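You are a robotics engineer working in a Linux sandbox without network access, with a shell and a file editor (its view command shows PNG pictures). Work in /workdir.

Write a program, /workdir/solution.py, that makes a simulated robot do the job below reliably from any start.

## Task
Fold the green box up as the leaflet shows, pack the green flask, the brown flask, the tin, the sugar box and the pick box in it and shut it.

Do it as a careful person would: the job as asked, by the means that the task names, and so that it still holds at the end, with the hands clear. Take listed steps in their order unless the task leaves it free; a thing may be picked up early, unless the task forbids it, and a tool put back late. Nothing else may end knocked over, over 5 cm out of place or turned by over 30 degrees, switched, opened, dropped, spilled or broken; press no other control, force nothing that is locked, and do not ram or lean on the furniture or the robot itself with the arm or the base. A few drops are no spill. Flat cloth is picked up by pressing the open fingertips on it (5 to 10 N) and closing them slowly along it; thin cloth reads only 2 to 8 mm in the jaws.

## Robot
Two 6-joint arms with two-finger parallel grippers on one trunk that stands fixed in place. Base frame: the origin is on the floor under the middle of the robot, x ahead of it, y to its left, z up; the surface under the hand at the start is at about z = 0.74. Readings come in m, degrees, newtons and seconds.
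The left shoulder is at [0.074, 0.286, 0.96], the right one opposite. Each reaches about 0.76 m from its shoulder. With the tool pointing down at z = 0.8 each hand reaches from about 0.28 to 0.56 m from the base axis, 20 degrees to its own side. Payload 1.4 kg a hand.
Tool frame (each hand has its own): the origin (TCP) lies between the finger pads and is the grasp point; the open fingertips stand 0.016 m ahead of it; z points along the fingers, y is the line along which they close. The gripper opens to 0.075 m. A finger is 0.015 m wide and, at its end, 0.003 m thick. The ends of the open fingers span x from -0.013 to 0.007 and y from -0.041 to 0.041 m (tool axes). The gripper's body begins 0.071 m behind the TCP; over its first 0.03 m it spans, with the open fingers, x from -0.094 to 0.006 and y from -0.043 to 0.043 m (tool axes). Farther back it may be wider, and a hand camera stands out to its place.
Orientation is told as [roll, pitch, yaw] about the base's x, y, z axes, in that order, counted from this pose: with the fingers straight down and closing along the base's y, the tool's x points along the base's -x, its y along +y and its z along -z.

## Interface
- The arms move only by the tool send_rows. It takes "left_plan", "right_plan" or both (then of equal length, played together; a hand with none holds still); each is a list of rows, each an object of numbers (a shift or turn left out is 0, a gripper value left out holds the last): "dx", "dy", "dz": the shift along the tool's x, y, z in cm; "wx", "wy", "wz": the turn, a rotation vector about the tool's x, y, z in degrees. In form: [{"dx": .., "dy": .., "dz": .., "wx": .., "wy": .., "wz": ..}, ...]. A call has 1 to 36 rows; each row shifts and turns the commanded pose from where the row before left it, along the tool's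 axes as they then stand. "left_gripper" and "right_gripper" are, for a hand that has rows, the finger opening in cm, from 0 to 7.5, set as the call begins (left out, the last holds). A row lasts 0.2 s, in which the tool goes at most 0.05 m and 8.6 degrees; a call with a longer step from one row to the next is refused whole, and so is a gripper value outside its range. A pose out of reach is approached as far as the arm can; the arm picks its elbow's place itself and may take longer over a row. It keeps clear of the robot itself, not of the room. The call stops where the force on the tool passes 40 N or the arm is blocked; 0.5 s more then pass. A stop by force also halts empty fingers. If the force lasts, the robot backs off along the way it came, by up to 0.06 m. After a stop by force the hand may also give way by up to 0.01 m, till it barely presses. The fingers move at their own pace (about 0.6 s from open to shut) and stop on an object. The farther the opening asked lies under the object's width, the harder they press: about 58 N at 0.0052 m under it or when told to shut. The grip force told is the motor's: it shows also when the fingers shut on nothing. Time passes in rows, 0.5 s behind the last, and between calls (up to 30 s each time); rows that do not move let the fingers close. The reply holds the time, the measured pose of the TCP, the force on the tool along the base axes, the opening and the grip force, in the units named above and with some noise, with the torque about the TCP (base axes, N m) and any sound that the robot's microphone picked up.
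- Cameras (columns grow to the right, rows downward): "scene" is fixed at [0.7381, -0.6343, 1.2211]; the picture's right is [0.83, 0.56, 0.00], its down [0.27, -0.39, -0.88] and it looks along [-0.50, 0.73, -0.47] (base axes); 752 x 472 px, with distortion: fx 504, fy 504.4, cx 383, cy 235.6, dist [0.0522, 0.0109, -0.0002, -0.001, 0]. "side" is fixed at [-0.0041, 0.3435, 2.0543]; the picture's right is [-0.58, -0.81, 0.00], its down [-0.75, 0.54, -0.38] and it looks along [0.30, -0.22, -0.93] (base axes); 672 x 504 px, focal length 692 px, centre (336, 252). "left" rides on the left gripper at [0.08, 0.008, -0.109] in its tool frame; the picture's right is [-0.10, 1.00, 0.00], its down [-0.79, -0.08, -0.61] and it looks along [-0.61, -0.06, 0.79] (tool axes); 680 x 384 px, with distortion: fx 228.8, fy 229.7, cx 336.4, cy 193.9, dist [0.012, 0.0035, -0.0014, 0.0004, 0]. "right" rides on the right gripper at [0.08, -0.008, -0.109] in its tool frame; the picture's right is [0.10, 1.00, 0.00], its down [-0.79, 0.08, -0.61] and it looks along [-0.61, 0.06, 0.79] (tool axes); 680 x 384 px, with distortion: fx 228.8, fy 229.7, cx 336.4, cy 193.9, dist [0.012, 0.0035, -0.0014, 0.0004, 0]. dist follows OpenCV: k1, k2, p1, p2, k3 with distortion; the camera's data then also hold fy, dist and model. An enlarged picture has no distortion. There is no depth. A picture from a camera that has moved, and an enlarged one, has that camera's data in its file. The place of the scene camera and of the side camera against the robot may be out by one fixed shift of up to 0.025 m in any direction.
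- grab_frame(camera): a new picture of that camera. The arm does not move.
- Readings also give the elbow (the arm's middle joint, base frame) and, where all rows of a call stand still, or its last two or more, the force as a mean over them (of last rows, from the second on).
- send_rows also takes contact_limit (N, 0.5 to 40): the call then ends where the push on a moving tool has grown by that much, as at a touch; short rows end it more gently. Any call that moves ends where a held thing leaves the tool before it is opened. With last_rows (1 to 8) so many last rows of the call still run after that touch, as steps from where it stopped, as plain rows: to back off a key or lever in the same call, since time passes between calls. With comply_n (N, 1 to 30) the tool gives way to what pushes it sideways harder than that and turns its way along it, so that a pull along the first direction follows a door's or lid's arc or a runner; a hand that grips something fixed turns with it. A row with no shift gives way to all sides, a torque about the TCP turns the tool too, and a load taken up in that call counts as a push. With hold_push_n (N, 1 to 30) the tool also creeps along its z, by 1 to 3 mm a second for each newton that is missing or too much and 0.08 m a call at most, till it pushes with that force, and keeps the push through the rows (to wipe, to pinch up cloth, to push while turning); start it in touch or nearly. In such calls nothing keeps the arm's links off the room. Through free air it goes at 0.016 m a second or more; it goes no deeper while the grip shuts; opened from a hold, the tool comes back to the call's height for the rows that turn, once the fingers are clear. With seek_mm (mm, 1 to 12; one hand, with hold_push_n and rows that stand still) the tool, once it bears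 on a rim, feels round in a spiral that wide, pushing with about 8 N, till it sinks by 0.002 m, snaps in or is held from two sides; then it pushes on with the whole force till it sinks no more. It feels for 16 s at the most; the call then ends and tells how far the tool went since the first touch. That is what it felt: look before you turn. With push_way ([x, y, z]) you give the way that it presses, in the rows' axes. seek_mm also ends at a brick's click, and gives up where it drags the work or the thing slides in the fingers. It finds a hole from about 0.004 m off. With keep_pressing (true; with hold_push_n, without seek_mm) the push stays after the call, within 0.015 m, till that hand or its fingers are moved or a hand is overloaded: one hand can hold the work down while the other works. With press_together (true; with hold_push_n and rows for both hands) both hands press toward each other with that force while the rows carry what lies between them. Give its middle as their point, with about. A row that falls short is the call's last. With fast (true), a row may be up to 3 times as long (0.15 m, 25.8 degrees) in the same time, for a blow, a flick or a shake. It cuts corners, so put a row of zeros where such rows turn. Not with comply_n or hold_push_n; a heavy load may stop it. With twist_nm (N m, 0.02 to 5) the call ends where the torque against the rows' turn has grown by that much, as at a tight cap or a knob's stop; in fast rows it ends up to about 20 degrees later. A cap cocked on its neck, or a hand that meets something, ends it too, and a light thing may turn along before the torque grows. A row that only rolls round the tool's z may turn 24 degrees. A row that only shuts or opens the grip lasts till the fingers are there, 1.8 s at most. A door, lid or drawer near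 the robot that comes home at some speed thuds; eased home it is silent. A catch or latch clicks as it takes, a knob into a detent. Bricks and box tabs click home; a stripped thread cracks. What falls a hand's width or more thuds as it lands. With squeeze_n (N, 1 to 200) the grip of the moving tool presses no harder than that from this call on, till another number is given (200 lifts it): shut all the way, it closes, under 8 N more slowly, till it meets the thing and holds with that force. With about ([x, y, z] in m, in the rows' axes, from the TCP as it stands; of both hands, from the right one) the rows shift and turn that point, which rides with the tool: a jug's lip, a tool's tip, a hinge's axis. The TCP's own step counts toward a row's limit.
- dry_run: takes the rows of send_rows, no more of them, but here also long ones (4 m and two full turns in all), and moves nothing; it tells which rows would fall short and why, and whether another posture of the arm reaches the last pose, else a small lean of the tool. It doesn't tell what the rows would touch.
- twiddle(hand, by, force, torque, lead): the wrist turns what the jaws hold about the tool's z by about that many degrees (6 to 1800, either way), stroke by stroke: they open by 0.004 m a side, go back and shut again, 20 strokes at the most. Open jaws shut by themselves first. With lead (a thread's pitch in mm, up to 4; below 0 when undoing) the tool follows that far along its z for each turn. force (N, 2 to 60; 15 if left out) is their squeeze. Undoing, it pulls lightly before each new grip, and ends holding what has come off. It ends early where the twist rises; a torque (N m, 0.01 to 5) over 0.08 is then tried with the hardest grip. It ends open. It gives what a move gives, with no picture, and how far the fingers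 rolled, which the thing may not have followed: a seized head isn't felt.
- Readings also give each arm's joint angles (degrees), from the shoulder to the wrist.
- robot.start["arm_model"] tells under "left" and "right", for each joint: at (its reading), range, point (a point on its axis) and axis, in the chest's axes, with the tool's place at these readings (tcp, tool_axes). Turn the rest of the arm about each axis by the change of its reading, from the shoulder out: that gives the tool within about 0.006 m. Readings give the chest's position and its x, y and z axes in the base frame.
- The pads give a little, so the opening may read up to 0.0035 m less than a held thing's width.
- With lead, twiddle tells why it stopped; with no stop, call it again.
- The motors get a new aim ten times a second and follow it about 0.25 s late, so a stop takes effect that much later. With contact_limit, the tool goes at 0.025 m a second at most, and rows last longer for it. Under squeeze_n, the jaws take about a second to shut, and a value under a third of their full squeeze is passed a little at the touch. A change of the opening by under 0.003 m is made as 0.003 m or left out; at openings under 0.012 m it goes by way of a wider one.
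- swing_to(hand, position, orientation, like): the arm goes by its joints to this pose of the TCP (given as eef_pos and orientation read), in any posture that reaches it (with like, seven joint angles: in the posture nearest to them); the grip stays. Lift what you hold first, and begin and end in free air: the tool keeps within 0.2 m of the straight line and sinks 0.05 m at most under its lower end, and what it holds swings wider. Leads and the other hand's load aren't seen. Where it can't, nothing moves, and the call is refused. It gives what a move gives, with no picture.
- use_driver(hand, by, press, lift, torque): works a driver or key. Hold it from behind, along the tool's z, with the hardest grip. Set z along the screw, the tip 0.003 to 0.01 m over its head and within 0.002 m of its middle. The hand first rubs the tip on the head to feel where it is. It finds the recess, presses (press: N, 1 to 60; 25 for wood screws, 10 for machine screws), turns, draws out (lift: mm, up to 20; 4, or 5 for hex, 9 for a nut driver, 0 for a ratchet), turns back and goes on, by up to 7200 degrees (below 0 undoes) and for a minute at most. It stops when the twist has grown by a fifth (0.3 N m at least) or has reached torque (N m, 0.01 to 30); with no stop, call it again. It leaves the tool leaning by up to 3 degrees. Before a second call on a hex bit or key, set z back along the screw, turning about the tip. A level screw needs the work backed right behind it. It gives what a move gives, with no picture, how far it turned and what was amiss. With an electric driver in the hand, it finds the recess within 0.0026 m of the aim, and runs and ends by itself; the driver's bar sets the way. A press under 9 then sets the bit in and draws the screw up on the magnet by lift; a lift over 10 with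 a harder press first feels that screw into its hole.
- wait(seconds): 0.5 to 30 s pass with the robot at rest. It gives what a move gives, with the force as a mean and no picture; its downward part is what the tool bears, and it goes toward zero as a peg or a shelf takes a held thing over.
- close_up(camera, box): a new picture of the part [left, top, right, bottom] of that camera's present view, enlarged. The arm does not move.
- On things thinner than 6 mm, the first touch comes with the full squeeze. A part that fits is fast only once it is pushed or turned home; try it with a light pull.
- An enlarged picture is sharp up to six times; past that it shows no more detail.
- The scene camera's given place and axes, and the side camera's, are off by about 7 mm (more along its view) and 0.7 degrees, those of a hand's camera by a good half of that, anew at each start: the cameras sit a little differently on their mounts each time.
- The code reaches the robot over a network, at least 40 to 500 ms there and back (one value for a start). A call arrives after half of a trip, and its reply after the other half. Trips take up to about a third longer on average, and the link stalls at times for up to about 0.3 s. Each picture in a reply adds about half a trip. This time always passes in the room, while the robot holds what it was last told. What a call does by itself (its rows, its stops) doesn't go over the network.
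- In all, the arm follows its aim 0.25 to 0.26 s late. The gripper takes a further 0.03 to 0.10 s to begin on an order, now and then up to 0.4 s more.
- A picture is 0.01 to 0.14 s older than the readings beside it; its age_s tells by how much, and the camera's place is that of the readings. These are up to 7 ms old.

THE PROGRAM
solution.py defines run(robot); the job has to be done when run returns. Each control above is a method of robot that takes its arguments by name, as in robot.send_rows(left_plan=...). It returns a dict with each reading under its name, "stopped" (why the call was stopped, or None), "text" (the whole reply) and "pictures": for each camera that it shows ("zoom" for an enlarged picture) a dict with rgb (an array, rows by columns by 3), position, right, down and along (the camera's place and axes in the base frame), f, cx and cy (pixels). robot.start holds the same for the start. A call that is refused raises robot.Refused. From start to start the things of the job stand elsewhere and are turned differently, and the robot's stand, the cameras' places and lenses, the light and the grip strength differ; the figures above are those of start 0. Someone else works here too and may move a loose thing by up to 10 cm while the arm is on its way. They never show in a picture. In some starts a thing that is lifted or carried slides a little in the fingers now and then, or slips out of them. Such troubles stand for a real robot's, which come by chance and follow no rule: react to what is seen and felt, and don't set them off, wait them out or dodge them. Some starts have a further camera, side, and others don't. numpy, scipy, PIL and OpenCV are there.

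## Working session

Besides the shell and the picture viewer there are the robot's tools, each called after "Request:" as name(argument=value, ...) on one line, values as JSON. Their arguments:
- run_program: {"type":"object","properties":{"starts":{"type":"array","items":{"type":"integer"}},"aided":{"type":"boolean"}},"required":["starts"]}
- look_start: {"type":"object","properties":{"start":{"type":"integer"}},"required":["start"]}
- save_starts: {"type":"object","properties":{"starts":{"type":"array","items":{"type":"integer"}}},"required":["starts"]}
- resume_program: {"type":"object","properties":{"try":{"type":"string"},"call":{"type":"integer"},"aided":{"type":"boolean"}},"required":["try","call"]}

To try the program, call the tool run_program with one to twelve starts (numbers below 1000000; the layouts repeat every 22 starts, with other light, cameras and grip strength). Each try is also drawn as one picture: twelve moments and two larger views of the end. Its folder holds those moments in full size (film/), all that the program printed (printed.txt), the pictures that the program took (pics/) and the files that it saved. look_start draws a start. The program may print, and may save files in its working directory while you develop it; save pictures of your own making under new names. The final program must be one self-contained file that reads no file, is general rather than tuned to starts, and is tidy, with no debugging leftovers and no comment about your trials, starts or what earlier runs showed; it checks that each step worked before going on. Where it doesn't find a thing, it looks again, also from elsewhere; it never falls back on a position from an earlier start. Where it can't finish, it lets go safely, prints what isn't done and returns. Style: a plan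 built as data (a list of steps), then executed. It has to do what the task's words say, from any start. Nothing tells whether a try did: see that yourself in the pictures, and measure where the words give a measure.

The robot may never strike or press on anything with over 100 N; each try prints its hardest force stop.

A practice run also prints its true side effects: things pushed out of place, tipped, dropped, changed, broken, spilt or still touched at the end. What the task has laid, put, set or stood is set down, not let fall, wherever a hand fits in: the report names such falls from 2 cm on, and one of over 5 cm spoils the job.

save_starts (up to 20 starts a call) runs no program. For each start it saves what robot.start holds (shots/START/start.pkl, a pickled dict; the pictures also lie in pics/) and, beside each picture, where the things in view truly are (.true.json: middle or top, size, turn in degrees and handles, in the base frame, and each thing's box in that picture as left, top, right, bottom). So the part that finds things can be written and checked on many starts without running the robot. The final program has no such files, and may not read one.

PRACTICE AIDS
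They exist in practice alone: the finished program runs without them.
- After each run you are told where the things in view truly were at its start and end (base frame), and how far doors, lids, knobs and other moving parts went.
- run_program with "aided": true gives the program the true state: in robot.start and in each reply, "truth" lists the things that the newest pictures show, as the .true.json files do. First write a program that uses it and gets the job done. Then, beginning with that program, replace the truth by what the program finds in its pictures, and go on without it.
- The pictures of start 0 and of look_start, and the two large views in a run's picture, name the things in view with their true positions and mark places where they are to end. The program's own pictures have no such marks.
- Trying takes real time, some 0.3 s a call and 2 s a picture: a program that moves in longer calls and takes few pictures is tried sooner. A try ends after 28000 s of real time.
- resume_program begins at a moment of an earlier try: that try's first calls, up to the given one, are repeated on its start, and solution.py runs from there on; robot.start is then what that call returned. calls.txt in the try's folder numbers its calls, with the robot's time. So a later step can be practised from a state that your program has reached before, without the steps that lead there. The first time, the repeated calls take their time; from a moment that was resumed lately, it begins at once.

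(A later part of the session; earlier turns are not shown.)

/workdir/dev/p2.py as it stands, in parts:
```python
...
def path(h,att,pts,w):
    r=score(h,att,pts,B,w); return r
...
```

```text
truly, at the start (base frame, m): green box middle [0.43, 0.241, 0.741], turned -180.0 degrees; green flask middle [0.496, -0.245, 0.758], turned 82.0 degrees; green box inside top [0.43, 0.239, 0.743], turned -180.0 degrees; brown flask middle [0.572, -0.256, 0.758], turned 82.0 degrees; tin middle [0.355, -0.269, 0.757], turned 82.0 degrees; sugar box middle [0.369, -0.179, 0.758], turned 82.0 degrees; pick box middle [0.428, -0.234, 0.757], turned 82.0 degrees; green box right lid wing middle [0.309, 0.026, 0.741], turned to 0.0 degrees (shut 90.0, open 0.0); green box right back ear middle [0.298, 0.133, 0.741], turned to 0.0 degrees (shut 90.0, open 0.0); green box lid middle [0.431, 0.029, 0.741], turned to 0.0 degrees (shut 90.0, open 0.0); green box back wall middle [0.431, 0.132, 0.741], turned to -0.0 degrees (shut 90.0, open 0.0); green box right side middle [0.297, 0.24, 0.741], turned to 0.0 degrees (shut 90.0, open 0.0); green box lid flap middle [0.431, -0.069, 0.741], turned to 0.0 degrees (shut 90.0, open 0.0); green box left lid wing middle [0.553, 0.026, 0.741], turned to 0.0 degrees (shut 90.0, open 0.0); green box right front ear middle [0.297, 0.348, 0.741], turned to -0.0 degrees (shut 90.0, open 0.0); green box left back ear middle [0.564, 0.133, 0.741], turned to 0.0 degrees (shut 90.0, open 0.0)
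truly, at the end (base frame, m): green box middle [0.433, 0.286, 0.741], turned 179.0 degrees; green flask middle [0.501, 0.29, 0.753], turned -92.0 degrees; green box inside top [0.433, 0.284, 0.743], turned 179.0 degrees; brown flask middle [0.453, 0.289, 0.753], turned -91.0 degrees; tin middle [0.406, 0.255, 0.752], turned -38.0 degrees; sugar box middle [0.403, 0.319, 0.753], turned -90.0 degrees; pick box middle [0.36, 0.282, 0.752], turned -89.0 degrees; green box right front ear middle [0.357, 0.365, 0.768], turned to 89.6 degrees (shut 90.0, open 0.0); green box wall top middle [0.434, 0.364, 0.794], turned to 93.8 degrees (shut 90.0, open 0.0); green box front wall middle [0.434, 0.367, 0.768], turned to 89.5 degrees (shut 90.0, open 0.0); green box inner wall middle [0.434, 0.36, 0.768], turned to 85.5 degrees (shut 90.0, open 0.0); green box lid flap middle [0.434, 0.356, 0.768], turned to 85.9 degrees (shut 90.0, open 0.0); kit goods board middle [0.466, -0.239, 0.744], turned 82.0 degrees; green box right side middle [0.327, 0.287, 0.768], turned to 89.7 degrees (shut 90.0, open 0.0); green box right lid wing middle [0.332, 0.282, 0.772], turned to 92.7 degrees (shut 90.0, open 0.0); green box lid middle [0.433, 0.279, 0.792], turned to 93.8 degrees (shut 90.0, open 0.0)
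truly, parts that move: green box right lid wing turns from 90 (shut) to 0 (open) degrees: 0 at the start, 0 to 156.7 on the way, 92.7 at the end; green box right back ear turns from 90 (shut) to 0 (open) degrees: 0 at the start, -25.1 to 160.4 on the way, 89.5 at the end; green box lid turns from 90 (shut) to 0 (open) degrees: 0 at the start, -0.7 to 94.7 on the way, 93.8 at the end; green box back wall turns from 90 (shut) to 0 (open) degrees: -0 at the start, -0.4 to 90.6 on the way, 87.7 at the end; green box right side turns from 90 (shut) to 0 (open) degrees: 0 at the start, 0 to 146.2 on the way, 89.7 at the end; green box lid flap turns from 90 (shut) to 0 (open) degrees: 0 at the start, 0 to 118.5 on the way, 85.9 at the end; green box left lid wing turns from 90 (shut) to 0 (open) degrees: 0 at the start, 0 to 151.1 on the way, 90.1 at the end; green box right front ear turns from 90 (shut) to 0 (open) degrees: -0 at the start, -24.9 to 144.1 on the way, 89.6 at the end
Trying to roll the front wall in and lock it: stopped in row 2 (left hand): the force on the tool passed its limit at 40 N (the readings are from after the stop); the commanded pose is now the measured one
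Trying to roll the front wall in and lock it: the finger has ridden up the wall

start 1050: the program ran to its end; ended at 1835 s after 722 calls; force stops 2, the hardest at 40 N; side effects: none; picture: runs/118_start1050/film.png
truly, at the start (base frame, m): green box middle [0.476, 0.214, 0.741], turned -173.0 degrees; green flask middle [0.419, -0.313, 0.758], turned -95.0 degrees; green box inside top [0.477, 0.213, 0.743], turned -173.0 degrees; brown flask middle [0.343, -0.307, 0.758], turned -95.0 degrees; tin middle [0.558, -0.281, 0.757], turned -95.0 degrees; sugar box middle [0.55, -0.371, 0.758], turned -95.0 degrees; pick box middle [0.487, -0.32, 0.757], turned -95.0 degrees; green box right back ear middle [0.358, 0.091, 0.741], turned to 0.0 degrees (shut 90.0, open 0.0); green box right lid wing middle [0.381, -0.014, 0.741], turned to 0.0 degrees (shut 90.0, open 0.0); green box right side middle [0.344, 0.198, 0.741], turned to 0.0 degrees (shut 90.0, open 0.0); green box lid middle [0.502, 0.005, 0.741], turned to 0.0 degrees (shut 90.0, open 0.0); green box back wall middle [0.49, 0.107, 0.741], turned to -0.0 degrees (shut 90.0, open 0.0); green box lid flap middle [0.514, -0.093, 0.741], turned to 0.0 degrees (shut 90.0, open 0.0); green box right front ear middle [0.331, 0.305, 0.741], turned to -0.0 degrees (shut 90.0, open 0.0); kit goods board middle [0.449, -0.317, 0.744], turned -95.0 degrees; green box front wall middle [0.463, 0.322, 0.741], turned to -0.0 degrees (shut 90.0, open 0.0)
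truly, at the end (base frame, m): green box middle [0.405, 0.281, 0.741], turned -178.0 degrees; green flask middle [0.472, 0.283, 0.753], turned -87.0 degrees; green box inside top [0.405, 0.28, 0.743], turned -178.0 degrees; brown flask middle [0.426, 0.278, 0.753], turned 88.0 degrees; tin middle [0.372, 0.314, 0.752], turned 176.0 degrees; sugar box middle [0.376, 0.25, 0.753], turned 90.0 degrees; pick box middle [0.33, 0.279, 0.752], turned -88.0 degrees; green box right front ear middle [0.325, 0.358, 0.768], turned to 89.6 degrees (shut 90.0, open 0.0); green box wall top middle [0.403, 0.36, 0.794], turned to 91.4 degrees (shut 90.0, open 0.0); green box front wall middle [0.402, 0.363, 0.768], turned to 89.5 degrees (shut 90.0, open 0.0); green box inner wall middle [0.403, 0.356, 0.768], turned to 87.8 degrees (shut 90.0, open 0.0); green box lid flap middle [0.403, 0.352, 0.766], turned to 86.0 degrees (shut 90.0, open 0.0); kit goods board middle [0.449, -0.317, 0.744], turned -95.0 degrees; green box right side middle [0.298, 0.279, 0.768], turned to 89.7 degrees (shut 90.0, open 0.0); green box right lid wing middle [0.302, 0.275, 0.771], turned to 88.1 degrees (shut 90.0, open 0.0); green box lid middle [0.405, 0.275, 0.791], turned to 93.9 degrees (shut 90.0, open 0.0)
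truly, parts that move: green box right back ear turns from 90 (shut) to 0 (open) degrees: 0 at the start, -12.5 to 160.6 on the way, 90.6 at the end; green box right lid wing turns from 90 (shut) to 0 (open) degrees: 0 at the start, 0 to 148.3 on the way, 88.1 at the end; green box right side turns from 90 (shut) to 0 (open) degrees: 0 at the start, 0 to 141.7 on the way, 89.7 at the end; green box lid turns from 90 (shut) to 0 (open) degrees: 0 at the start, -0.8 to 94 on the way, 93.9 at the end; green box back wall turns from 90 (shut) to 0 (open) degrees: -0 at the start, -0.1 to 90.6 on the way, 88.6 at the end; green box lid flap turns from 90 (shut) to 0 (open) degrees: 0 at the start, 0 to 115.4 on the way, 86 at the end; green box right front ear turns from 90 (shut) to 0 (open) degrees: -0 at the start, -12.4 to 147.4 on the way, 89.6 at the end; green box front wall turns from 90 (shut) to 0 (open) degrees: -0 at the start, -0.1 to 90.6 on the way, 89.5 at the end
Trying to fold the near side up: stopped in row 12 (left hand): the force on the tool passed its limit at 40 N (the readings are from after the stop); the commanded pose is now the measured one
Trying to roll the front wall in and lock it: stopped in row 1 (left hand): the force on the tool passed its limit at 40 N (the readings are from after the stop); the commanded pose is now the measured one
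Trying to pack the green flask: the fingers do not get round the green flask

start 1051: the program ran to its end; ended at 1623 s after 649 calls; force stops 0; side effects: none; picture: runs/118_start1051/film.png
truly, at the start (base frame, m): green box middle [0.424, 0.205, 0.741], turned 178.0 degrees; green flask middle [0.501, -0.313, 0.758], turned 116.0 degrees; green box inside top [0.424, 0.204, 0.743], turned 178.0 degrees; brown flask middle [0.569, -0.279, 0.758], turned 116.0 degrees; tin middle [0.399, -0.413, 0.757], turned 116.0 degrees; sugar box middle [0.359, -0.332, 0.758], turned 116.0 degrees; pick box middle [0.439, -0.343, 0.757], turned 116.0 degrees; green box right lid wing middle [0.296, -0.006, 0.741], turned to 0.0 degrees (shut 90.0, open 0.0); green box right back ear middle [0.288, 0.102, 0.741], turned to 0.0 degrees (shut 90.0, open 0.0); green box lid middle [0.418, -0.006, 0.741], turned to 0.0 degrees (shut 90.0, open 0.0); green box back wall middle [0.421, 0.097, 0.741], turned to -0.0 degrees (shut 90.0, open 0.0); green box right side middle [0.291, 0.209, 0.741], turned to 0.0 degrees (shut 90.0, open 0.0); green box lid flap middle [0.415, -0.104, 0.741], turned to 0.0 degrees (shut 90.0, open 0.0); green box left lid wing middle [0.541, -0.013, 0.741], turned to 0.0 degrees (shut 90.0, open 0.0); green box right front ear middle [0.295, 0.317, 0.741], turned to -0.0 degrees (shut 90.0, open 0.0); green box left back ear middle [0.554, 0.094, 0.741], turned to 0.0 degrees (shut 90.0, open 0.0)
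truly, at the end (base frame, m): green box middle [0.428, 0.28, 0.741], turned 180.0 degrees; green flask middle [0.498, 0.276, 0.753], turned 89.0 degrees; green box inside top [0.428, 0.279, 0.743], turned 180.0 degrees; brown flask middle [0.45, 0.276, 0.753], turned 87.0 degrees; tin middle [0.398, 0.314, 0.752], turned 31.0 degrees; sugar box middle [0.399, 0.247, 0.753], turned 87.0 degrees; pick box middle [0.354, 0.278, 0.752], turned 90.0 degrees; green box right front ear middle [0.351, 0.359, 0.768], turned to 89.6 degrees (shut 90.0, open 0.0); green box wall top middle [0.429, 0.359, 0.794], turned to 91.0 degrees (shut 90.0, open 0.0); green box front wall middle [0.429, 0.362, 0.768], turned to 89.5 degrees (shut 90.0, open 0.0); green box inner wall middle [0.429, 0.355, 0.768], turned to 88.3 degrees (shut 90.0, open 0.0); green box lid flap middle [0.429, 0.351, 0.767], turned to 85.8 degrees (shut 90.0, open 0.0); green box right side middle [0.321, 0.281, 0.768], turned to 89.9 degrees (shut 90.0, open 0.0); green box right lid wing middle [0.326, 0.277, 0.771], turned to 89.4 degrees (shut 90.0, open 0.0); kit goods board middle [0.473, -0.326, 0.744], turned 116.0 degrees; green box lid middle [0.428, 0.273, 0.792], turned to 94.0 degrees (shut 90.0, open 0.0)
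truly, parts that move: green box right lid wing turns from 90 (shut) to 0 (open) degrees: 0 at the start, 0 to 151.3 on the way, 89.4 at the end; green box right back ear turns from 90 (shut) to 0 (open) degrees: 0 at the start, -32.6 to 161 on the way, 90 at the end; green box lid turns from 90 (shut) to 0 (open) degrees: 0 at the start, -0.8 to 94.3 on the way, 94 at the end; green box back wall turns from 90 (shut) to 0 (open) degrees: -0 at the start, -0.8 to 90.6 on the way, 87.8 at the end; green box right side turns from 90 (shut) to 0 (open) degrees: 0 at the start, 0 to 148.7 on the way, 89.9 at the end; green box lid flap turns from 90 (shut) to 0 (open) degrees: 0 at the start, 0 to 119.5 on the way, 85.8 at the end; green box left lid wing turns from 90 (shut) to 0 (open) degrees: 0 at the start, 0 to 152 on the way, 90.2 at the end; green box right front ear turns from 90 (shut) to 0 (open) degrees: -0 at the start, -32.2 to 144.9 on the way, 89.6 at the end
Trying to roll the front wall in and lock it: the finger has ridden up the wall

start 1052: the program ran to its end; ended at 1534 s after 626 calls; force stops 0; side effects: none; picture: runs/118_start1052/film.png
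truly, at the start (base frame, m): green box middle [0.457, 0.21, 0.741], turned 172.0 degrees; green flask middle [0.523, -0.322, 0.758], turned 101.0 degrees; green box inside top [0.457, 0.209, 0.743], turned 172.0 degrees; brown flask middle [0.598, -0.307, 0.758], turned 101.0 degrees; tin middle [0.399, -0.392, 0.757], turned 101.0 degrees; sugar box middle [0.381, -0.304, 0.758], turned 101.0 degrees; pick box middle [0.456, -0.335, 0.757], turned 101.0 degrees; green box right lid wing middle [0.306, 0.014, 0.741], turned to 0.0 degrees (shut 90.0, open 0.0); green box right back ear middle [0.31, 0.122, 0.741], turned to 0.0 degrees (shut 90.0, open 0.0); green box lid middle [0.428, 0.001, 0.741], turned to 0.0 degrees (shut 90.0, open 0.0); green box lid flap middle [0.415, -0.097, 0.741], turned to 0.0 degrees (shut 90.0, open 0.0); green box back wall middle [0.442, 0.103, 0.741], turned to -0.0 degrees (shut 90.0, open 0.0); green box right side middle [0.325, 0.228, 0.741], turned to 0.0 degrees (shut 90.0, open 0.0); green box left lid wing middle [0.549, -0.019, 0.741], turned to 0.0 degrees (shut 90.0, open 0.0); green box left back ear middle [0.574, 0.086, 0.741], turned to 0.0 degrees (shut 90.0, open 0.0); green box right front ear middle [0.34, 0.335, 0.741], turned to -0.0 degrees (shut 90.0, open 0.0)
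truly, at the end (base frame, m): green box middle [0.417, 0.278, 0.741], turned -179.0 degrees; green flask middle [0.482, 0.279, 0.753], turned 91.0 degrees; green box inside top [0.417, 0.277, 0.743], turned -179.0 degrees; brown flask middle [0.432, 0.282, 0.753], turned -89.0 degrees; green box right front ear middle [0.338, 0.356, 0.768], turned to 89.6 degrees (shut 90.0, open 0.0); green box wall top middle [0.416, 0.357, 0.794], turned to 91.4 degrees (shut 90.0, open 0.0); green box front wall middle [0.416, 0.36, 0.768], turned to 89.5 degrees (shut 90.0, open 0.0); green box inner wall middle [0.416, 0.353, 0.768], turned to 87.8 degrees (shut 90.0, open 0.0); green box lid flap middle [0.416, 0.349, 0.767], turned to 85.7 degrees (shut 90.0, open 0.0); green box right side middle [0.31, 0.277, 0.768], turned to 89.8 degrees (shut 90.0, open 0.0); kit goods board middle [0.493, -0.327, 0.744], turned 101.0 degrees; green box right lid wing middle [0.314, 0.273, 0.771], turned to 89.2 degrees (shut 90.0, open 0.0); green box lid middle [0.417, 0.272, 0.792], turned to 94.2 degrees (shut 90.0, open 0.0); green box left front ear middle [0.493, 0.358, 0.768], turned to 89.6 degrees (shut 90.0, open 0.0); green box right back ear middle [0.341, 0.2, 0.768], turned to 91.5 degrees (shut 90.0, open 0.0); green box left lid wing middle [0.518, 0.276, 0.771], turned to 91.3 degrees (shut 90.0, open 0.0)
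truly, parts that move: green box right lid wing turns from 90 (shut) to 0 (open) degrees: 0 at the start, 0 to 150.9 on the way, 89.2 at the end; green box right back ear turns from 90 (shut) to 0 (open) degrees: 0 at the start, -15.8 to 160.6 on the way, 91.5 at the end; green box lid turns from 90 (shut) to 0 (open) degrees: 0 at the start, -0.7 to 94.2 on the way, 94.2 at the end; green box lid flap turns from 90 (shut) to 0 (open) degrees: 0 at the start, 0 to 117.9 on the way, 85.7 at the end; green box back wall turns from 90 (shut) to 0 (open) degrees: -0 at the start, -0.4 to 90.6 on the way, 88 at the end; green box right side turns from 90 (shut) to 0 (open) degrees: 0 at the start, 0 to 143.3 on the way, 89.8 at the end; green box left lid wing turns from 90 (shut) to 0 (open) degrees: 0 at the start, 0 to 153.9 on the way, 91.3 at the end; green box left back ear turns from 90 (shut) to 0 (open) degrees: 0 at the start, -16.9 to 161.4 on the way, 94.4 at the end
Trying to shut the lid: the lid is not down

start 1053: the program ran to its end; ended at 1654 s after 644 calls; force stops 0; side effects: none; picture: runs/118_start1053/film.png
truly, at the start (base frame, m): green box middle [0.464, 0.143, 0.741], turned 178.0 degrees; green flask middle [0.368, -0.294, 0.758], turned -89.0 degrees; green box inside top [0.464, 0.142, 0.743], turned 178.0 degrees; brown flask middle [0.292, -0.295, 0.758], turned -89.0 degrees; tin middle [0.502, -0.246, 0.757], turned -89.0 degrees; sugar box middle [0.505, -0.336, 0.758], turned -89.0 degrees; pick box middle [0.437, -0.293, 0.757], turned -89.0 degrees; green box right back ear middle [0.328, 0.039, 0.741], turned to 0.0 degrees (shut 90.0, open 0.0); green box right lid wing middle [0.336, -0.068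, 0.741], turned to 0.0 degrees (shut 90.0, open 0.0); green box right side middle [0.331, 0.147, 0.741], turned to 0.0 degrees (shut 90.0, open 0.0); green box back wall middle [0.461, 0.035, 0.741], turned to -0.0 degrees (shut 90.0, open 0.0); green box lid middle [0.458, -0.068, 0.741], turned to 0.0 degrees (shut 90.0, open 0.0); kit goods board middle [0.399, -0.294, 0.744], turned -89.0 degrees; green box lid flap middle [0.456, -0.166, 0.741], turned to 0.0 degrees (shut 90.0, open 0.0); green box right front ear middle [0.334, 0.254, 0.741], turned to -0.0 degrees (shut 90.0, open 0.0); green box left lid wing middle [0.581, -0.074, 0.741], turned to 0.0 degrees (shut 90.0, open 0.0)
truly, at the end (base frame, m): green box middle [0.415, 0.289, 0.741], turned 179.0 degrees; green flask middle [0.482, 0.291, 0.753], turned -92.0 degrees; green box inside top [0.415, 0.287, 0.743], turned 179.0 degrees; brown flask middle [0.433, 0.29, 0.753], turned -91.0 degrees; tin middle [0.389, 0.259, 0.752], turned -176.0 degrees; sugar box middle [0.384, 0.322, 0.753], turned -91.0 degrees; pick box middle [0.341, 0.291, 0.752], turned -91.0 degrees; green box right front ear middle [0.339, 0.369, 0.768], turned to 89.6 degrees (shut 90.0, open 0.0); green box wall top middle [0.416, 0.367, 0.795], turned to 89.3 degrees (shut 90.0, open 0.0); kit goods board middle [0.398, -0.294, 0.744], turned -89.0 degrees; green box front wall middle [0.416, 0.371, 0.768], turned to 89.5 degrees (shut 90.0, open 0.0); green box inner wall middle [0.416, 0.364, 0.769], turned to 89.9 degrees (shut 90.0, open 0.0); green box lid flap middle [0.416, 0.359, 0.767], turned to 85.6 degrees (shut 90.0, open 0.0); green box right side middle [0.308, 0.291, 0.768], turned to 89.7 degrees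 (shut 90.0, open 0.0); green box right lid wing middle [0.315, 0.286, 0.771], turned to 95.6 degrees (shut 90.0, open 0.0); green box lid middle [0.414, 0.282, 0.792], turned to 94.2 degrees (shut 90.0, open 0.0)
truly, parts that move: green box right back ear turns from 90 (shut) to 0 (open) degrees: 0 at the start, -22.3 to 159.7 on the way, 91.7 at the end; green box right lid wing turns from 90 (shut) to 0 (open) degrees: 0 at the start, 0 to 161 on the way, 95.6 at the end; green box right side turns from 90 (shut) to 0 (open) degrees: 0 at the start, 0 to 145.5 on the way, 89.7 at the end; green box back wall turns from 90 (shut) to 0 (open) degrees: -0 at the start, -0.7 to 90.6 on the way, 87.9 at the end; green box lid turns from 90 (shut) to 0 (open) degrees: 0 at the start, -0.8 to 94.2 on the way, 94.2 at the end; green box lid flap turns from 90 (shut) to 0 (open) degrees: 0 at the start, 0 to 118.8 on the way, 85.6 at the end; green box right front ear turns from 90 (shut) to 0 (open) degrees: -0 at the start, -22.1 to 145 on the way, 89.6 at the end; green box left lid wing turns from 90 (shut) to 0 (open) degrees: 0 at the start, 0 to 155.8 on the way, 92.6 at the end

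start 1054: the program ran to its end; ended at 1509 s after 638 calls; force stops 0; side effects: none; picture: runs/118_start1054/film.png
truly, at the start (base frame, m): green box middle [0.484, 0.241, 0.741], turned 176.0 degrees; green flask middle [0.427, -0.189, 0.758], turned -90.0 degrees; green box inside top [0.484, 0.239, 0.743], turned 176.0 degrees; brown flask middle [0.351, -0.189, 0.758], turned -90.0 degrees; tin middle [0.563, -0.145, 0.757], turned -90.0 degrees; sugar box middle [0.563, -0.235, 0.758], turned -90.0 degrees; pick box middle [0.496, -0.19, 0.757], turned -90.0 degrees; green box right back ear middle [0.344, 0.143, 0.741], turned to 0.0 degrees (shut 90.0, open 0.0); green box right lid wing middle [0.347, 0.035, 0.741], turned to 0.0 degrees (shut 90.0, open 0.0); green box right side middle [0.351, 0.25, 0.741], turned to 0.0 degrees (shut 90.0, open 0.0); green box back wall middle [0.476, 0.133, 0.741], turned to -0.0 degrees (shut 90.0, open 0.0); green box lid middle [0.469, 0.03, 0.741], turned to 0.0 degrees (shut 90.0, open 0.0); green box lid flap middle [0.462, -0.068, 0.741], turned to 0.0 degrees (shut 90.0, open 0.0); green box right front ear middle [0.359, 0.357, 0.741], turned to -0.0 degrees (shut 90.0, open 0.0); green box left lid wing middle [0.591, 0.018, 0.741], turned to 0.0 degrees (shut 90.0, open 0.0); green box left back ear middle [0.609, 0.124, 0.741], turned to 0.0 degrees (shut 90.0, open 0.0)
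truly, at the end (base frame, m): green box middle [0.43, 0.281, 0.741], turned 180.0 degrees; green flask middle [0.496, 0.276, 0.753], turned 89.0 degrees; green box inside top [0.43, 0.279, 0.743], turned 180.0 degrees; brown flask middle [0.451, 0.277, 0.753], turned 84.0 degrees; tin middle [0.397, 0.314, 0.752], turned -89.0 degrees; sugar box middle [0.399, 0.246, 0.753], turned -90.0 degrees; pick box middle [0.352, 0.282, 0.752], turned 89.0 degrees; green box right front ear middle [0.353, 0.36, 0.768], turned to 89.6 degrees (shut 90.0, open 0.0); green box wall top middle [0.43, 0.359, 0.794], turned to 91.0 degrees (shut 90.0, open 0.0); green box front wall middle [0.431, 0.363, 0.768], turned to 89.5 degrees (shut 90.0, open 0.0); green box inner wall middle [0.43, 0.356, 0.768], turned to 88.3 degrees (shut 90.0, open 0.0); green box lid flap middle [0.43, 0.351, 0.768], turned to 86.1 degrees (shut 90.0, open 0.0); green box right side middle [0.323, 0.282, 0.768], turned to 89.6 degrees (shut 90.0, open 0.0); green box right lid wing middle [0.328, 0.278, 0.772], turned to 90.5 degrees (shut 90.0, open 0.0); kit goods board middle [0.458, -0.19, 0.744], turned -90.0 degrees; green box lid middle [0.43, 0.274, 0.792], turned to 93.7 degrees (shut 90.0, open 0.0)
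truly, parts that move: green box right back ear turns from 90 (shut) to 0 (open) degrees: 0 at the start, -17 to 162.9 on the way, 91.8 at the end; green box right lid wing turns from 90 (shut) to 0 (open) degrees: 0 at the start, 0 to 153.4 on the way, 90.5 at the end; green box right side turns from 90 (shut) to 0 (open) degrees: 0 at the start, 0 to 143.2 on the way, 89.6 at the end; green box back wall turns from 90 (shut) to 0 (open) degrees: -0 at the start, -0.9 to 90.6 on the way, 88 at the end; green box lid turns from 90 (shut) to 0 (open) degrees: 0 at the start, -0.7 to 93.7 on the way, 93.7 at the end; green box lid flap turns from 90 (shut) to 0 (open) degrees: 0 at the start, 0 to 117 on the way, 86.1 at the end; green box right front ear turns from 90 (shut) to 0 (open) degrees: -0 at the start, -16.8 to 146.5 on the way, 89.6 at the end; green box left lid wing turns from 90 (shut) to 0 (open) degrees: 0 at the start, 0 to 149.8 on the way, 88.8 at the end

start 1055: the program ran to its end; ended at 1520 s after 644 calls; force stops 0; side effects: none; picture: runs/118_start1055/film.png
truly, at the start (base frame, m): green box middle [0.446, 0.202, 0.741], turned 180.0 degrees; green flask middle [0.516, -0.304, 0.758], turned 109.0 degrees; green box inside top [0.446, 0.2, 0.743], turned 180.0 degrees; brown flask middle [0.588, -0.279, 0.758], turned 109.0 degrees; tin middle [0.402, -0.39, 0.757], turned 109.0 degrees; sugar box middle [0.373, -0.305, 0.758], turned 109.0 degrees; pick box middle [0.451, -0.326, 0.757], turned 109.0 degrees; green box right lid wing middle [0.322, -0.012, 0.741], turned to 0.0 degrees (shut 90.0, open 0.0); green box right back ear middle [0.312, 0.095, 0.741], turned to 0.0 degrees (shut 90.0, open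 0.0); green box right side middle [0.312, 0.203, 0.741], turned to 0.0 degrees (shut 90.0, open 0.0); green box lid middle [0.445, -0.009, 0.741], turned to 0.0 degrees (shut 90.0, open 0.0); green box back wall middle [0.445, 0.094, 0.741], turned to -0.0 degrees (shut 90.0, open 0.0); green box lid flap middle [0.444, -0.108, 0.741], turned to 0.0 degrees (shut 90.0, open 0.0); green box right front ear middle [0.313, 0.31, 0.741], turned to -0.0 degrees (shut 90.0, open 0.0); green box left lid wing middle [0.567, -0.013, 0.741], turned to 0.0 degrees (shut 90.0, open 0.0); green box left back ear middle [0.578, 0.094, 0.741], turned to 0.0 degrees (shut 90.0, open 0.0)
truly, at the end (base frame, m): green box middle [0.428, 0.28, 0.741], turned -179.0 degrees; green flask middle [0.494, 0.279, 0.753], turned 92.0 degrees; green box inside top [0.428, 0.278, 0.743], turned -179.0 degrees; brown flask middle [0.446, 0.276, 0.753], turned 88.0 degrees; tin middle [0.393, 0.312, 0.752], turned 20.0 degrees; sugar box middle [0.396, 0.25, 0.753], turned 90.0 degrees; pick box middle [0.35, 0.279, 0.752], turned 92.0 degrees; green box right front ear middle [0.349, 0.357, 0.768], turned to 89.6 degrees (shut 90.0, open 0.0); green box wall top middle [0.426, 0.358, 0.794], turned to 91.3 degrees (shut 90.0, open 0.0); green box front wall middle [0.426, 0.362, 0.768], turned to 89.5 degrees (shut 90.0, open 0.0); green box lid flap middle [0.426, 0.35, 0.772], turned to 87.4 degrees (shut 90.0, open 0.0); green box inner wall middle [0.426, 0.355, 0.768], turned to 87.9 degrees (shut 90.0, open 0.0); kit goods board middle [0.487, -0.313, 0.744], turned 109.0 degrees; green box right lid wing middle [0.325, 0.274, 0.774], turned to 88.4 degrees (shut 90.0, open 0.0);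 green box right side middle [0.321, 0.278, 0.768], turned to 90.2 degrees (shut 90.0, open 0.0); green box lid middle [0.428, 0.273, 0.794], turned to 92.3 degrees (shut 90.0, open 0.0)
truly, parts that move: green box right lid wing turns from 90 (shut) to 0 (open) degrees: 0 at the start, 0 to 148.2 on the way, 88.4 at the end; green box right back ear turns from 90 (shut) to 0 (open) degrees: 0 at the start, -33 to 159.8 on the way, 90.1 at the end; green box right side turns from 90 (shut) to 0 (open) degrees: 0 at the start, 0 to 148.7 on the way, 90.2 at the end; green box lid turns from 90 (shut) to 0 (open) degrees: 0 at the start, -0.9 to 93.9 on the way, 92.3 at the end; green box back wall turns from 90 (shut) to 0 (open) degrees: -0 at the start, -0.3 to 90.6 on the way, 87.7 at the end; green box lid flap turns from 90 (shut) to 0 (open) degrees: 0 at the start, 0 to 125.9 on the way, 87.4 at the end; green box right front ear turns from 90 (shut) to 0 (open) degrees: -0 at the start, -32.7 to 144.5 on the way, 89.6 at the end; green box left lid wing turns from 90 (shut) to 0 (open) degrees: 0 at the start, 0 to 147.1 on the way, 88 at the end

start 1056: the program ran to its end; ended at 1386 s after 575 calls; force stops 0; side effects: none; picture: runs/118_start1056/film.png
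truly, at the start (base frame, m): green box middle [0.371, 0.251, 0.741], turned -179.0 degrees; green flask middle [0.387, -0.256, 0.758], turned -86.0 degrees; green box inside top [0.371, 0.249, 0.743], turned -179.0 degrees; brown flask middle [0.311, -0.262, 0.758], turned -86.0 degrees; tin middle [0.519, -0.201, 0.757], turned -86.0 degrees; sugar box middle [0.526, -0.291, 0.758], turned -86.0 degrees; pick box middle [0.456, -0.251, 0.757], turned -86.0 degrees; green box lid middle [0.373, 0.04, 0.741], turned to 0.0 degrees (shut 90.0, open 0.0); green box back wall middle [0.372, 0.143, 0.741], turned to -0.0 degrees (shut 90.0, open 0.0); green box right lid wing middle [0.251, 0.035, 0.741], turned to 0.0 degrees (shut 90.0, open 0.0); green box right back ear middle [0.239, 0.142, 0.741], turned to 0.0 degrees (shut 90.0, open 0.0); green box lid flap middle [0.374, -0.059, 0.741], turned to 0.0 degrees (shut 90.0, open 0.0); green box left lid wing middle [0.496, 0.038, 0.741], turned to 0.0 degrees (shut 90.0, open 0.0); green box left back ear middle [0.505, 0.145, 0.741], turned to 0.0 degrees (shut 90.0, open 0.0); green box right side middle [0.238, 0.25, 0.741], turned to 0.0 degrees (shut 90.0, open 0.0); kit goods board middle [0.418, -0.254, 0.744], turned -86.0 degrees
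truly, at the end (base frame, m): green box middle [0.421, 0.275, 0.741], turned -180.0 degrees; green flask middle [0.489, 0.272, 0.753], turned 90.0 degrees; green box inside top [0.421, 0.274, 0.743], turned -180.0 degrees; brown flask middle [0.443, 0.271, 0.753], turned 87.0 degrees; tin middle [0.391, 0.302, 0.752], turned -174.0 degrees; sugar box middle [0.397, 0.241, 0.753], turned -94.0 degrees; pick box middle [0.349, 0.273, 0.752], turned -90.0 degrees; green box right front ear middle [0.343, 0.353, 0.768], turned to 89.6 degrees (shut 90.0, open 0.0); green box wall top middle [0.421, 0.354, 0.794], turned to 91.0 degrees (shut 90.0, open 0.0); kit goods board middle [0.418, -0.254, 0.744], turned -86.0 degrees; green box front wall middle [0.421, 0.357, 0.768], turned to 89.5 degrees (shut 90.0, open 0.0); green box lid flap middle [0.421, 0.346, 0.774], turned to 87.9 degrees (shut 90.0, open 0.0); green box inner wall middle [0.421, 0.35, 0.768], turned to 88.2 degrees (shut 90.0, open 0.0); green box right lid wing middle [0.319, 0.271, 0.775], turned to 89.2 degrees (shut 90.0, open 0.0); green box right side middle [0.315, 0.275, 0.768], turned to 89.6 degrees (shut 90.0, open 0.0); green box lid middle [0.421, 0.268, 0.795], turned to 91.8 degrees (shut 90.0, open 0.0)
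truly, parts that move: green box lid turns from 90 (shut) to 0 (open) degrees: 0 at the start, -0.7 to 93.3 on the way, 91.8 at the end; green box back wall turns from 90 (shut) to 0 (open) degrees: -0 at the start, -0.2 to 90.6 on the way, 87.7 at the end; green box right lid wing turns from 90 (shut) to 0 (open) degrees: 0 at the start, 0 to 150.9 on the way, 89.2 at the end; green box right back ear turns from 90 (shut) to 0 (open) degrees: 0 at the start, -20.1 to 162.1 on the way, 90.8 at the end; green box lid flap turns from 90 (shut) to 0 (open) degrees: 0 at the start, 0 to 130.5 on the way, 87.9 at the end; green box left lid wing turns from 90 (shut) to 0 (open) degrees: 0 at the start, 0 to 149.7 on the way, 88.8 at the end; green box left back ear turns from 90 (shut) to 0 (open) degrees: 0 at the start, -21.9 to 161.1 on the way, 94.1 at the end; green box right side turns from 90 (shut) to 0 (open) degrees: 0 at the start, 0 to 144.5 on the way, 89.6 at the end

start 1057: the program ran to its end; ended at 1908 s after 674 calls; force stops 0; side effects: none; picture: runs/118_start1057/film.png
truly, at the start (base frame, m): green box middle [0.437, 0.349, 0.741], turned 171.0 degrees; green flask middle [0.524, -0.191, 0.758], turned 76.0 degrees; green box inside top [0.437, 0.347, 0.743], turned 171.0 degrees; brown flask middle [0.598, -0.209, 0.758], turned 76.0 degrees; tin middle [0.381, -0.201, 0.757], turned 76.0 degrees; sugar box middle [0.403, -0.113, 0.758], turned 76.0 degrees; pick box middle [0.457, -0.173, 0.757], turned 76.0 degrees; green box right lid wing middle [0.282, 0.157, 0.741], turned to 0.0 degrees (shut 90.0, open 0.0); green box lid middle [0.403, 0.141, 0.741], turned to 0.0 degrees (shut 90.0, open 0.0); green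 box lid flap middle [0.388, 0.043, 0.741], turned to 0.0 degrees (shut 90.0, open 0.0); green box right back ear middle [0.289, 0.264, 0.741], turned to 0.0 degrees (shut 90.0, open 0.0); green box back wall middle [0.42, 0.242, 0.741], turned to -0.0 degrees (shut 90.0, open 0.0); green box left lid wing middle [0.524, 0.118, 0.741], turned to 0.0 degrees (shut 90.0, open 0.0); green box right side middle [0.306, 0.371, 0.741], turned to 0.0 degrees (shut 90.0, open 0.0); green box left back ear middle [0.551, 0.222, 0.741], turned to 0.0 degrees (shut 90.0, open 0.0); green box left side middle [0.569, 0.328, 0.741], turned to 0.0 degrees (shut 90.0, open 0.0)
truly, at the end (base frame, m): green box middle [0.413, 0.28, 0.741], turned 179.0 degrees; green flask middle [0.48, 0.281, 0.753], turned -91.0 degrees; green box inside top [0.413, 0.279, 0.743], turned 179.0 degrees; brown flask middle [0.432, 0.283, 0.753], turned -92.0 degrees; tin middle [0.383, 0.248, 0.752], turned -13.0 degrees; sugar box middle [0.382, 0.313, 0.753], turned -85.0 degrees; pick box middle [0.339, 0.282, 0.752], turned -91.0 degrees; green box right front ear middle [0.338, 0.36, 0.768], turned to 89.6 degrees (shut 90.0, open 0.0); green box wall top middle [0.415, 0.359, 0.794], turned to 92.8 degrees (shut 90.0, open 0.0); green box front wall middle [0.415, 0.362, 0.768], turned to 89.5 degrees (shut 90.0, open 0.0); green box inner wall middle [0.415, 0.355, 0.768], turned to 86.4 degrees (shut 90.0, open 0.0); green box lid flap middle [0.414, 0.351, 0.768], turned to 86.0 degrees (shut 90.0, open 0.0); green box right side middle [0.307, 0.282, 0.768], turned to 90.2 degrees (shut 90.0, open 0.0); green box right lid wing middle [0.312, 0.278, 0.772], turned to 92.1 degrees (shut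 90.0, open 0.0); green box lid middle [0.413, 0.273, 0.792], turned to 93.8 degrees (shut 90.0, open 0.0); green box left front ear middle [0.492, 0.357, 0.768], turned to 89.6 degrees (shut 90.0, open 0.0)
truly, parts that move: green box right lid wing turns from 90 (shut) to 0 (open) degrees: 0 at the start, 0 to 155.5 on the way, 92.1 at the end; green box lid turns from 90 (shut) to 0 (open) degrees: 0 at the start, -0.9 to 93.8 on the way, 93.8 at the end; green box lid flap turns from 90 (shut) to 0 (open) degrees: 0 at the start, 0 to 118.9 on the way, 86 at the end; green box right back ear turns from 90 (shut) to 0 (open) degrees: 0 at the start, -30.8 to 160.6 on the way, 89.5 at the end; green box back wall turns from 90 (shut) to 0 (open) degrees: -0 at the start, -0.6 to 90.6 on the way, 87.7 at the end; green box left lid wing turns from 90 (shut) to 0 (open) degrees: 0 at the start, 0 to 151.7 on the way, 90.1 at the end; green box right side turns from 90 (shut) to 0 (open) degrees: 0 at the start, 0 to 148.5 on the way, 90.2 at the end; green box left back ear turns from 90 (shut) to 0 (open) degrees: 0 at the start, -26.3 to 162.4 on the way, 95.2 at the end
Trying to pack the green flask: stopped in row 7 (left hand): the held thing left the tool; the commanded pose is now the measured one
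Trying to pack the brown flask: the brown flask is not between the fingers
```

```bash
cd /workdir && cmp solution.py /tmp/final_118.py && echo same && for d in runs/118_*; do echo "$d: $(ls $d/pics | grep -c png) pics; $(cat $d/printed.txt | cut -c1-90 | tr '\n' '|')"; done; ls runs/118_start1052 runs/118_start1052/film; ls runs/118_start1052/pics | grep png | sort -n | tail -12; ls runs/118_start1047/pics | grep png | sort -n | tail -8
```

```text
same
runs/118_start1046: 118 pics; 
runs/118_start1047: 120 pics; Trying to pack the green flask: the fingers do not get round the green flask|
runs/118_start1048: 127 pics; Trying to fold the near wing in: the near wing panel slips from the fingers|Trying to pack the sugar box: stopped in row 11 (right hand): the held thing left the tool|
runs/118_start1049: 122 pics; Trying to roll the front wall in and lock it: stopped in row 2 (left hand): the force on t|Trying to roll the front wall in and lock it: the finger has ridden up the wall|
runs/118_start1050: 131 pics; Trying to fold the near side up: stopped in row 12 (left hand): the force on the tool pass|Trying to roll the front wall in and lock it: stopped in row 1 (left hand): the force on t|Trying to pack the green flask: the fingers do not get round the green flask|
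runs/118_start1051: 116 pics; Trying to roll the front wall in and lock it: the finger has ridden up the wall|
runs/118_start1052: 116 pics; Trying to shut the lid: the lid is not down|
runs/118_start1053: 117 pics; 
runs/118_start1054: 115 pics; 
runs/118_start1055: 115 pics; 
runs/118_start1056: 106 pics; 
runs/118_start1057: 124 pics; Trying to pack the green flask: stopped in row 7 (left hand): the held thing left the tool|Trying to pack the brown flask: the brown flask is not between the fingers|
runs/118_start1052:
calls.txt
film
film.png
pics
printed.txt
solution.py

runs/118_start1052/film:
00_0s.png
01_37s.png
02_103s.png
03_153s.png
04_239s.png
05_338s.png
06_535s.png
07_741s.png
08_916s.png
09_1076s.png
10_1335s.png
11_1534s.png
608_left.png
615_left.png
622_left.png
623_left.png
625_left.png
635_left.png
637_left.png
638_left.png
640_left.png
657_left.png
667_left.png
677_left.png
675_left.png
676_left.png
678_left.png
686_left.png
688_left.png
689_left.png
691_left.png
711_left.png
```

View /workdir/runs/118_start1052/film.png

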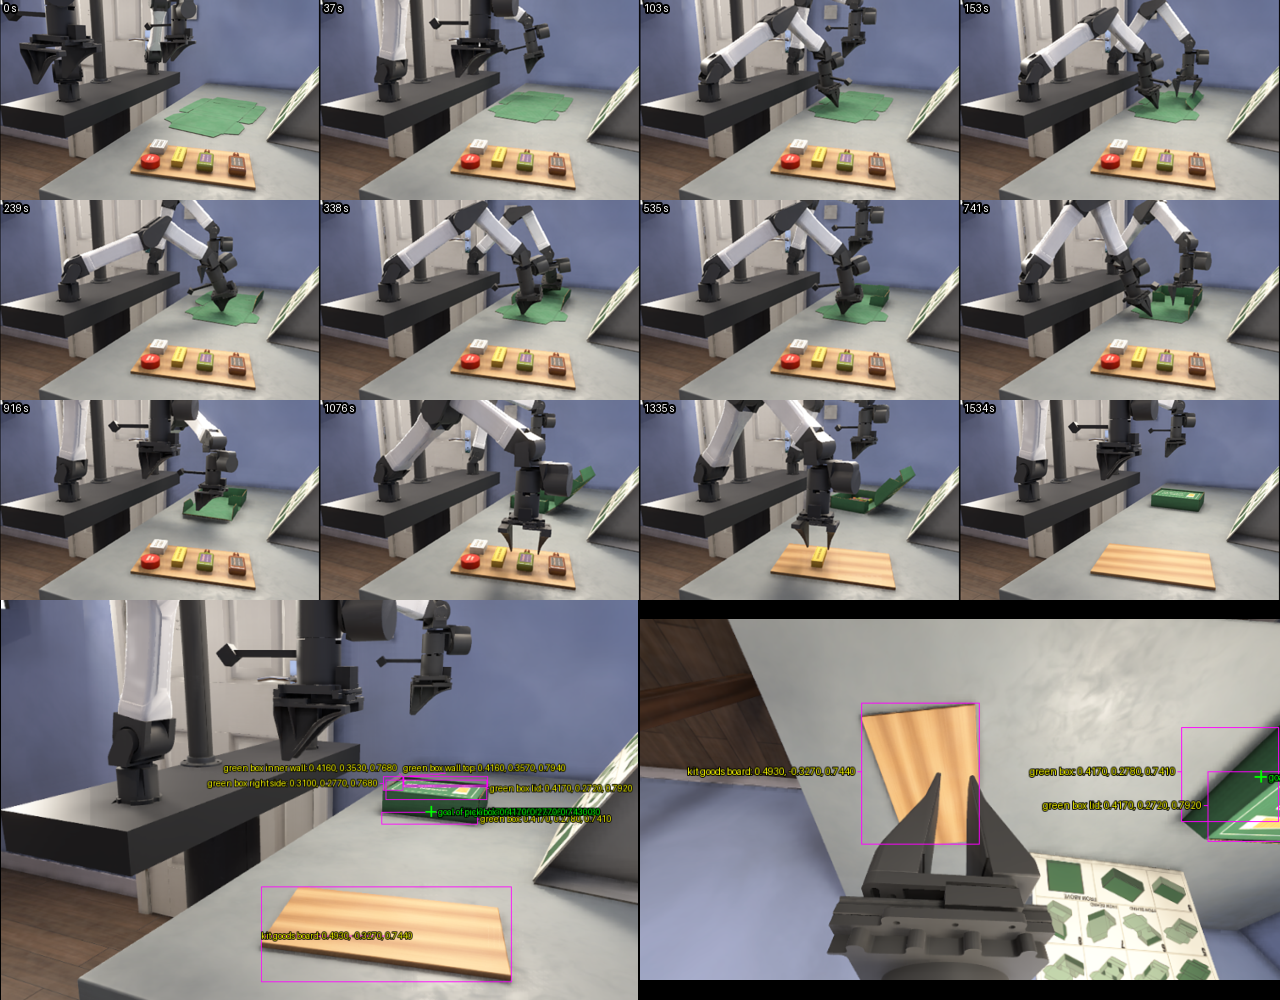

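```bash
cd /workdir && export OMP_NUM_THREADS=1 && python - <<'EOF'
import cv2, glob, os, numpy as np
inside, shut = [], []
for d in sorted(glob.glob('runs/118_*')):
    fs = sorted(glob.glob(d+'/pics/*_left.png'), key=lambda f:int(os.path.basename(f).split('_')[0]))
    n = [int(os.path.basename(f).split('_')[0]) for f in fs]
    k = max(i for i in range(1, len(n)) if n[i]-n[i-1] > 14 and n[i]-n[i-1] < 40 and (i < len(n)-2 or n[-1]-n[-2] > 14 or True))
    # last picture in which the red tin shows
    def red(f):
        b,g,r = cv2.split(cv2.imread(f).astype(int)); m = (r > 1.9*g+10) & (r > 1.9*b+10) & (r > 80)
        return m[:230,200:480].sum()
    j = max(i for i in range(len(fs)-8, len(fs)) if red(fs[i]) > 120)
    for out, f in ((inside, fs[j]), (shut, fs[-1])):
        im = cv2.imread(f)[0:260,180:500].copy()
        cv2.putText(im, d[-4:]+' #'+os.path.basename(f)[:3], (4,16), 0, .5, (0,255,255), 1); out.append(im)
for name, ims in (('final_inside', inside), ('final_shut', shut)):
    cv2.imwrite('pics/%s.png' % name, np.vstack([np.hstack(ims[i:i+4]) for i in range(0,12,4)]))
EOF
```

```text
(no output)
```

View /workdir/pics/final_inside.png

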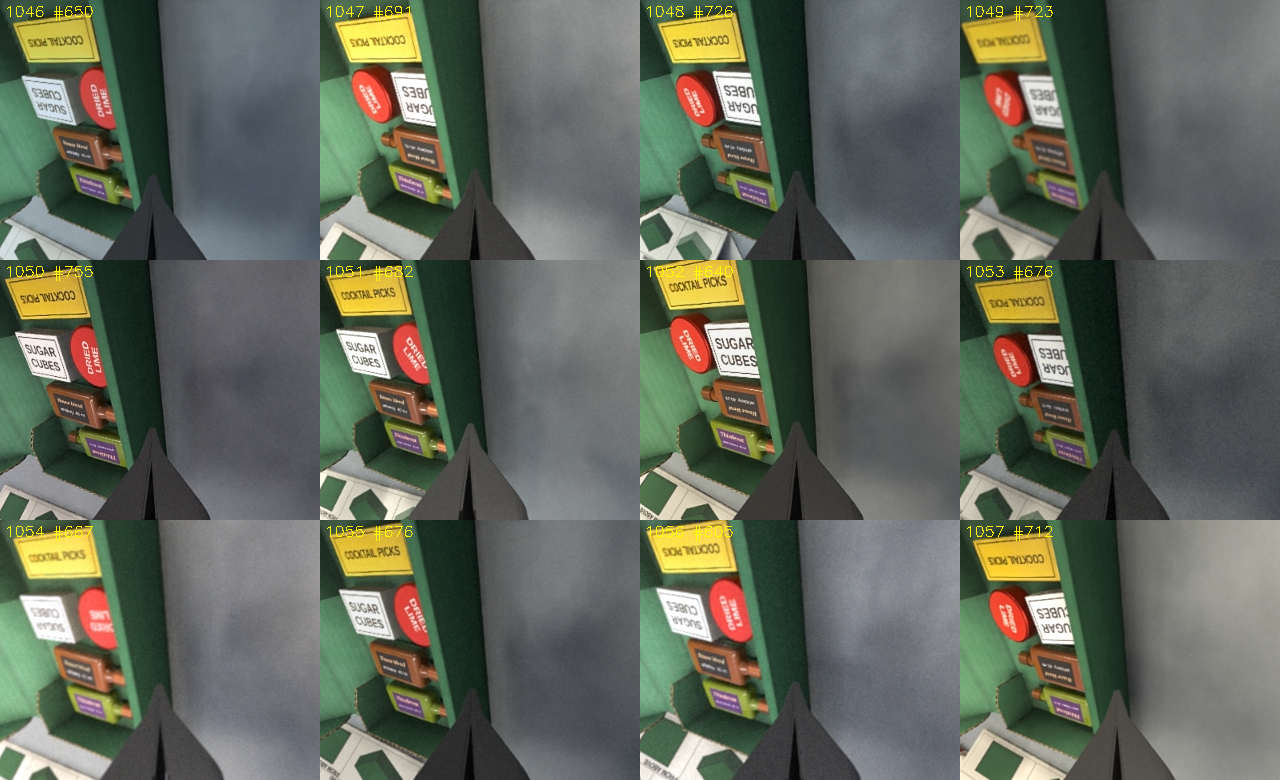

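View /workdir/pics/final_shut.png

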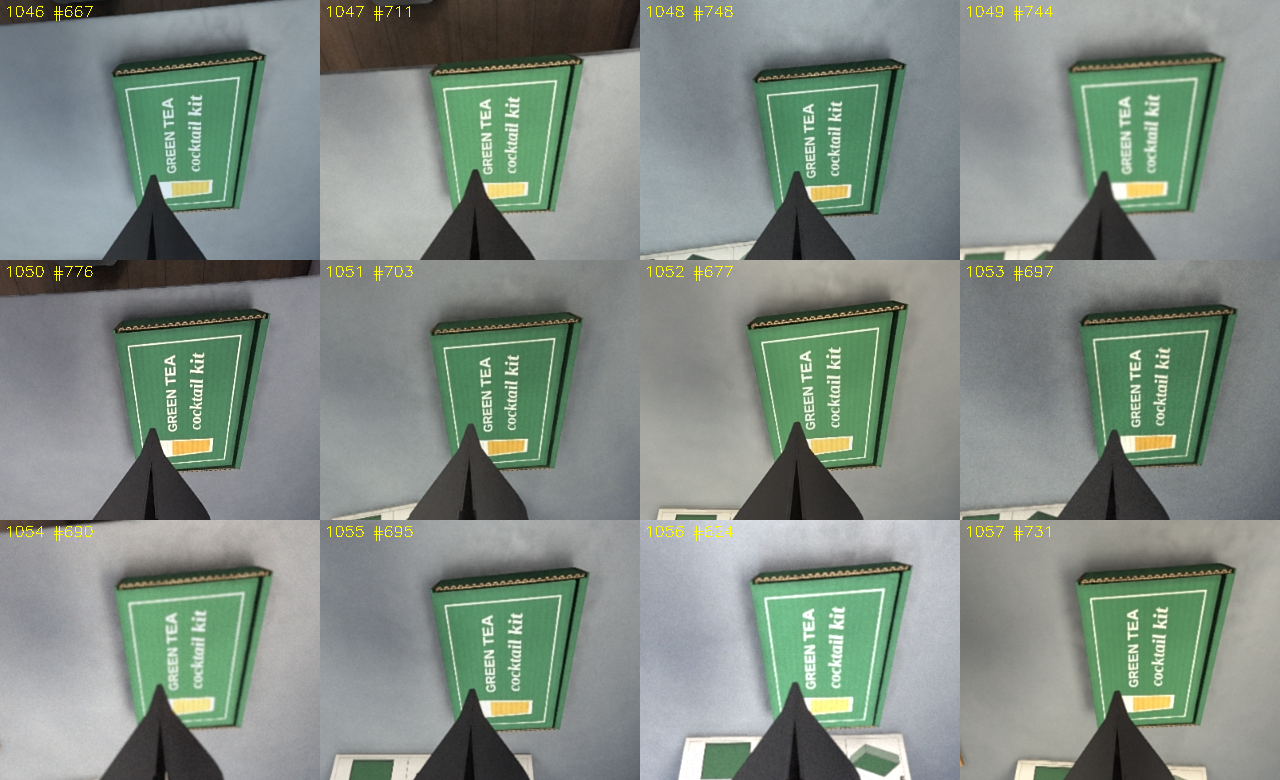

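```bash
cd /workdir && cmp solution.py runs/118_start1052/solution.py && echo "solution.py is the tried file" && python - <<'EOF'
import ast, re, collections
src=open('solution.py').read(); t=ast.parse(src)
words=collections.Counter(re.findall(r'\w+',src))
defs=[n.name for n in ast.walk(t) if isinstance(n,(ast.FunctionDef,ast.ClassDef))]
glob=[x.id for n in t.body if isinstance(n,ast.Assign) for tg in n.targets for x in ast.walk(tg) if isinstance(x,ast.Name)]
print('unused:',[d for d in defs+glob if words[d]<2 and not d.startswith('__')])
print('imports:',[ast.unparse(n) for n in t.body if isinstance(n,(ast.Import,ast.ImportFrom))])
EOF
grep -n -i -E "trial|debug|todo|earlier|start [0-9]|run [0-9]|truth|pickle|imwrite|[^_.]open\(" solution.py; echo "leftover grep done"; python - <<'EOF'
import cv2, numpy as np
cv2.imwrite('/workdir/pics/lid1052.png', np.hstack([cv2.imread('/workdir/runs/118_start1052/pics/%d_left.png'%n)[0:260,180:500] for n in (657,667,677)]))
EOF
```

```text
solution.py is the tried file
unused: ['run']
imports: ['import functools', 'import itertools', 'import re', 'from collections import namedtuple', 'import cv2', 'import numpy as np', 'from scipy import ndimage', 'from scipy.optimize import least_squares', 'from scipy.spatial.transform import Rotation']
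leftover grep done
```

View /workdir/pics/lid1052.png

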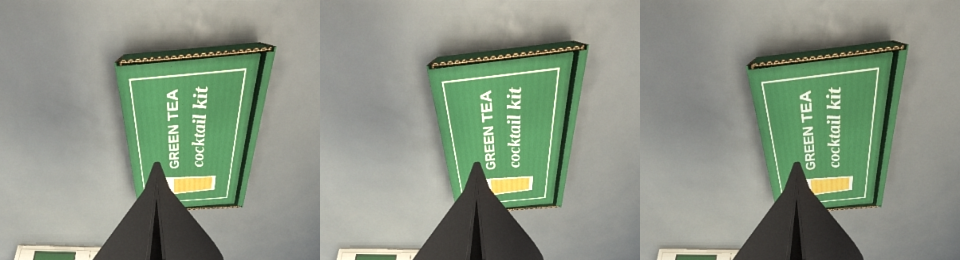

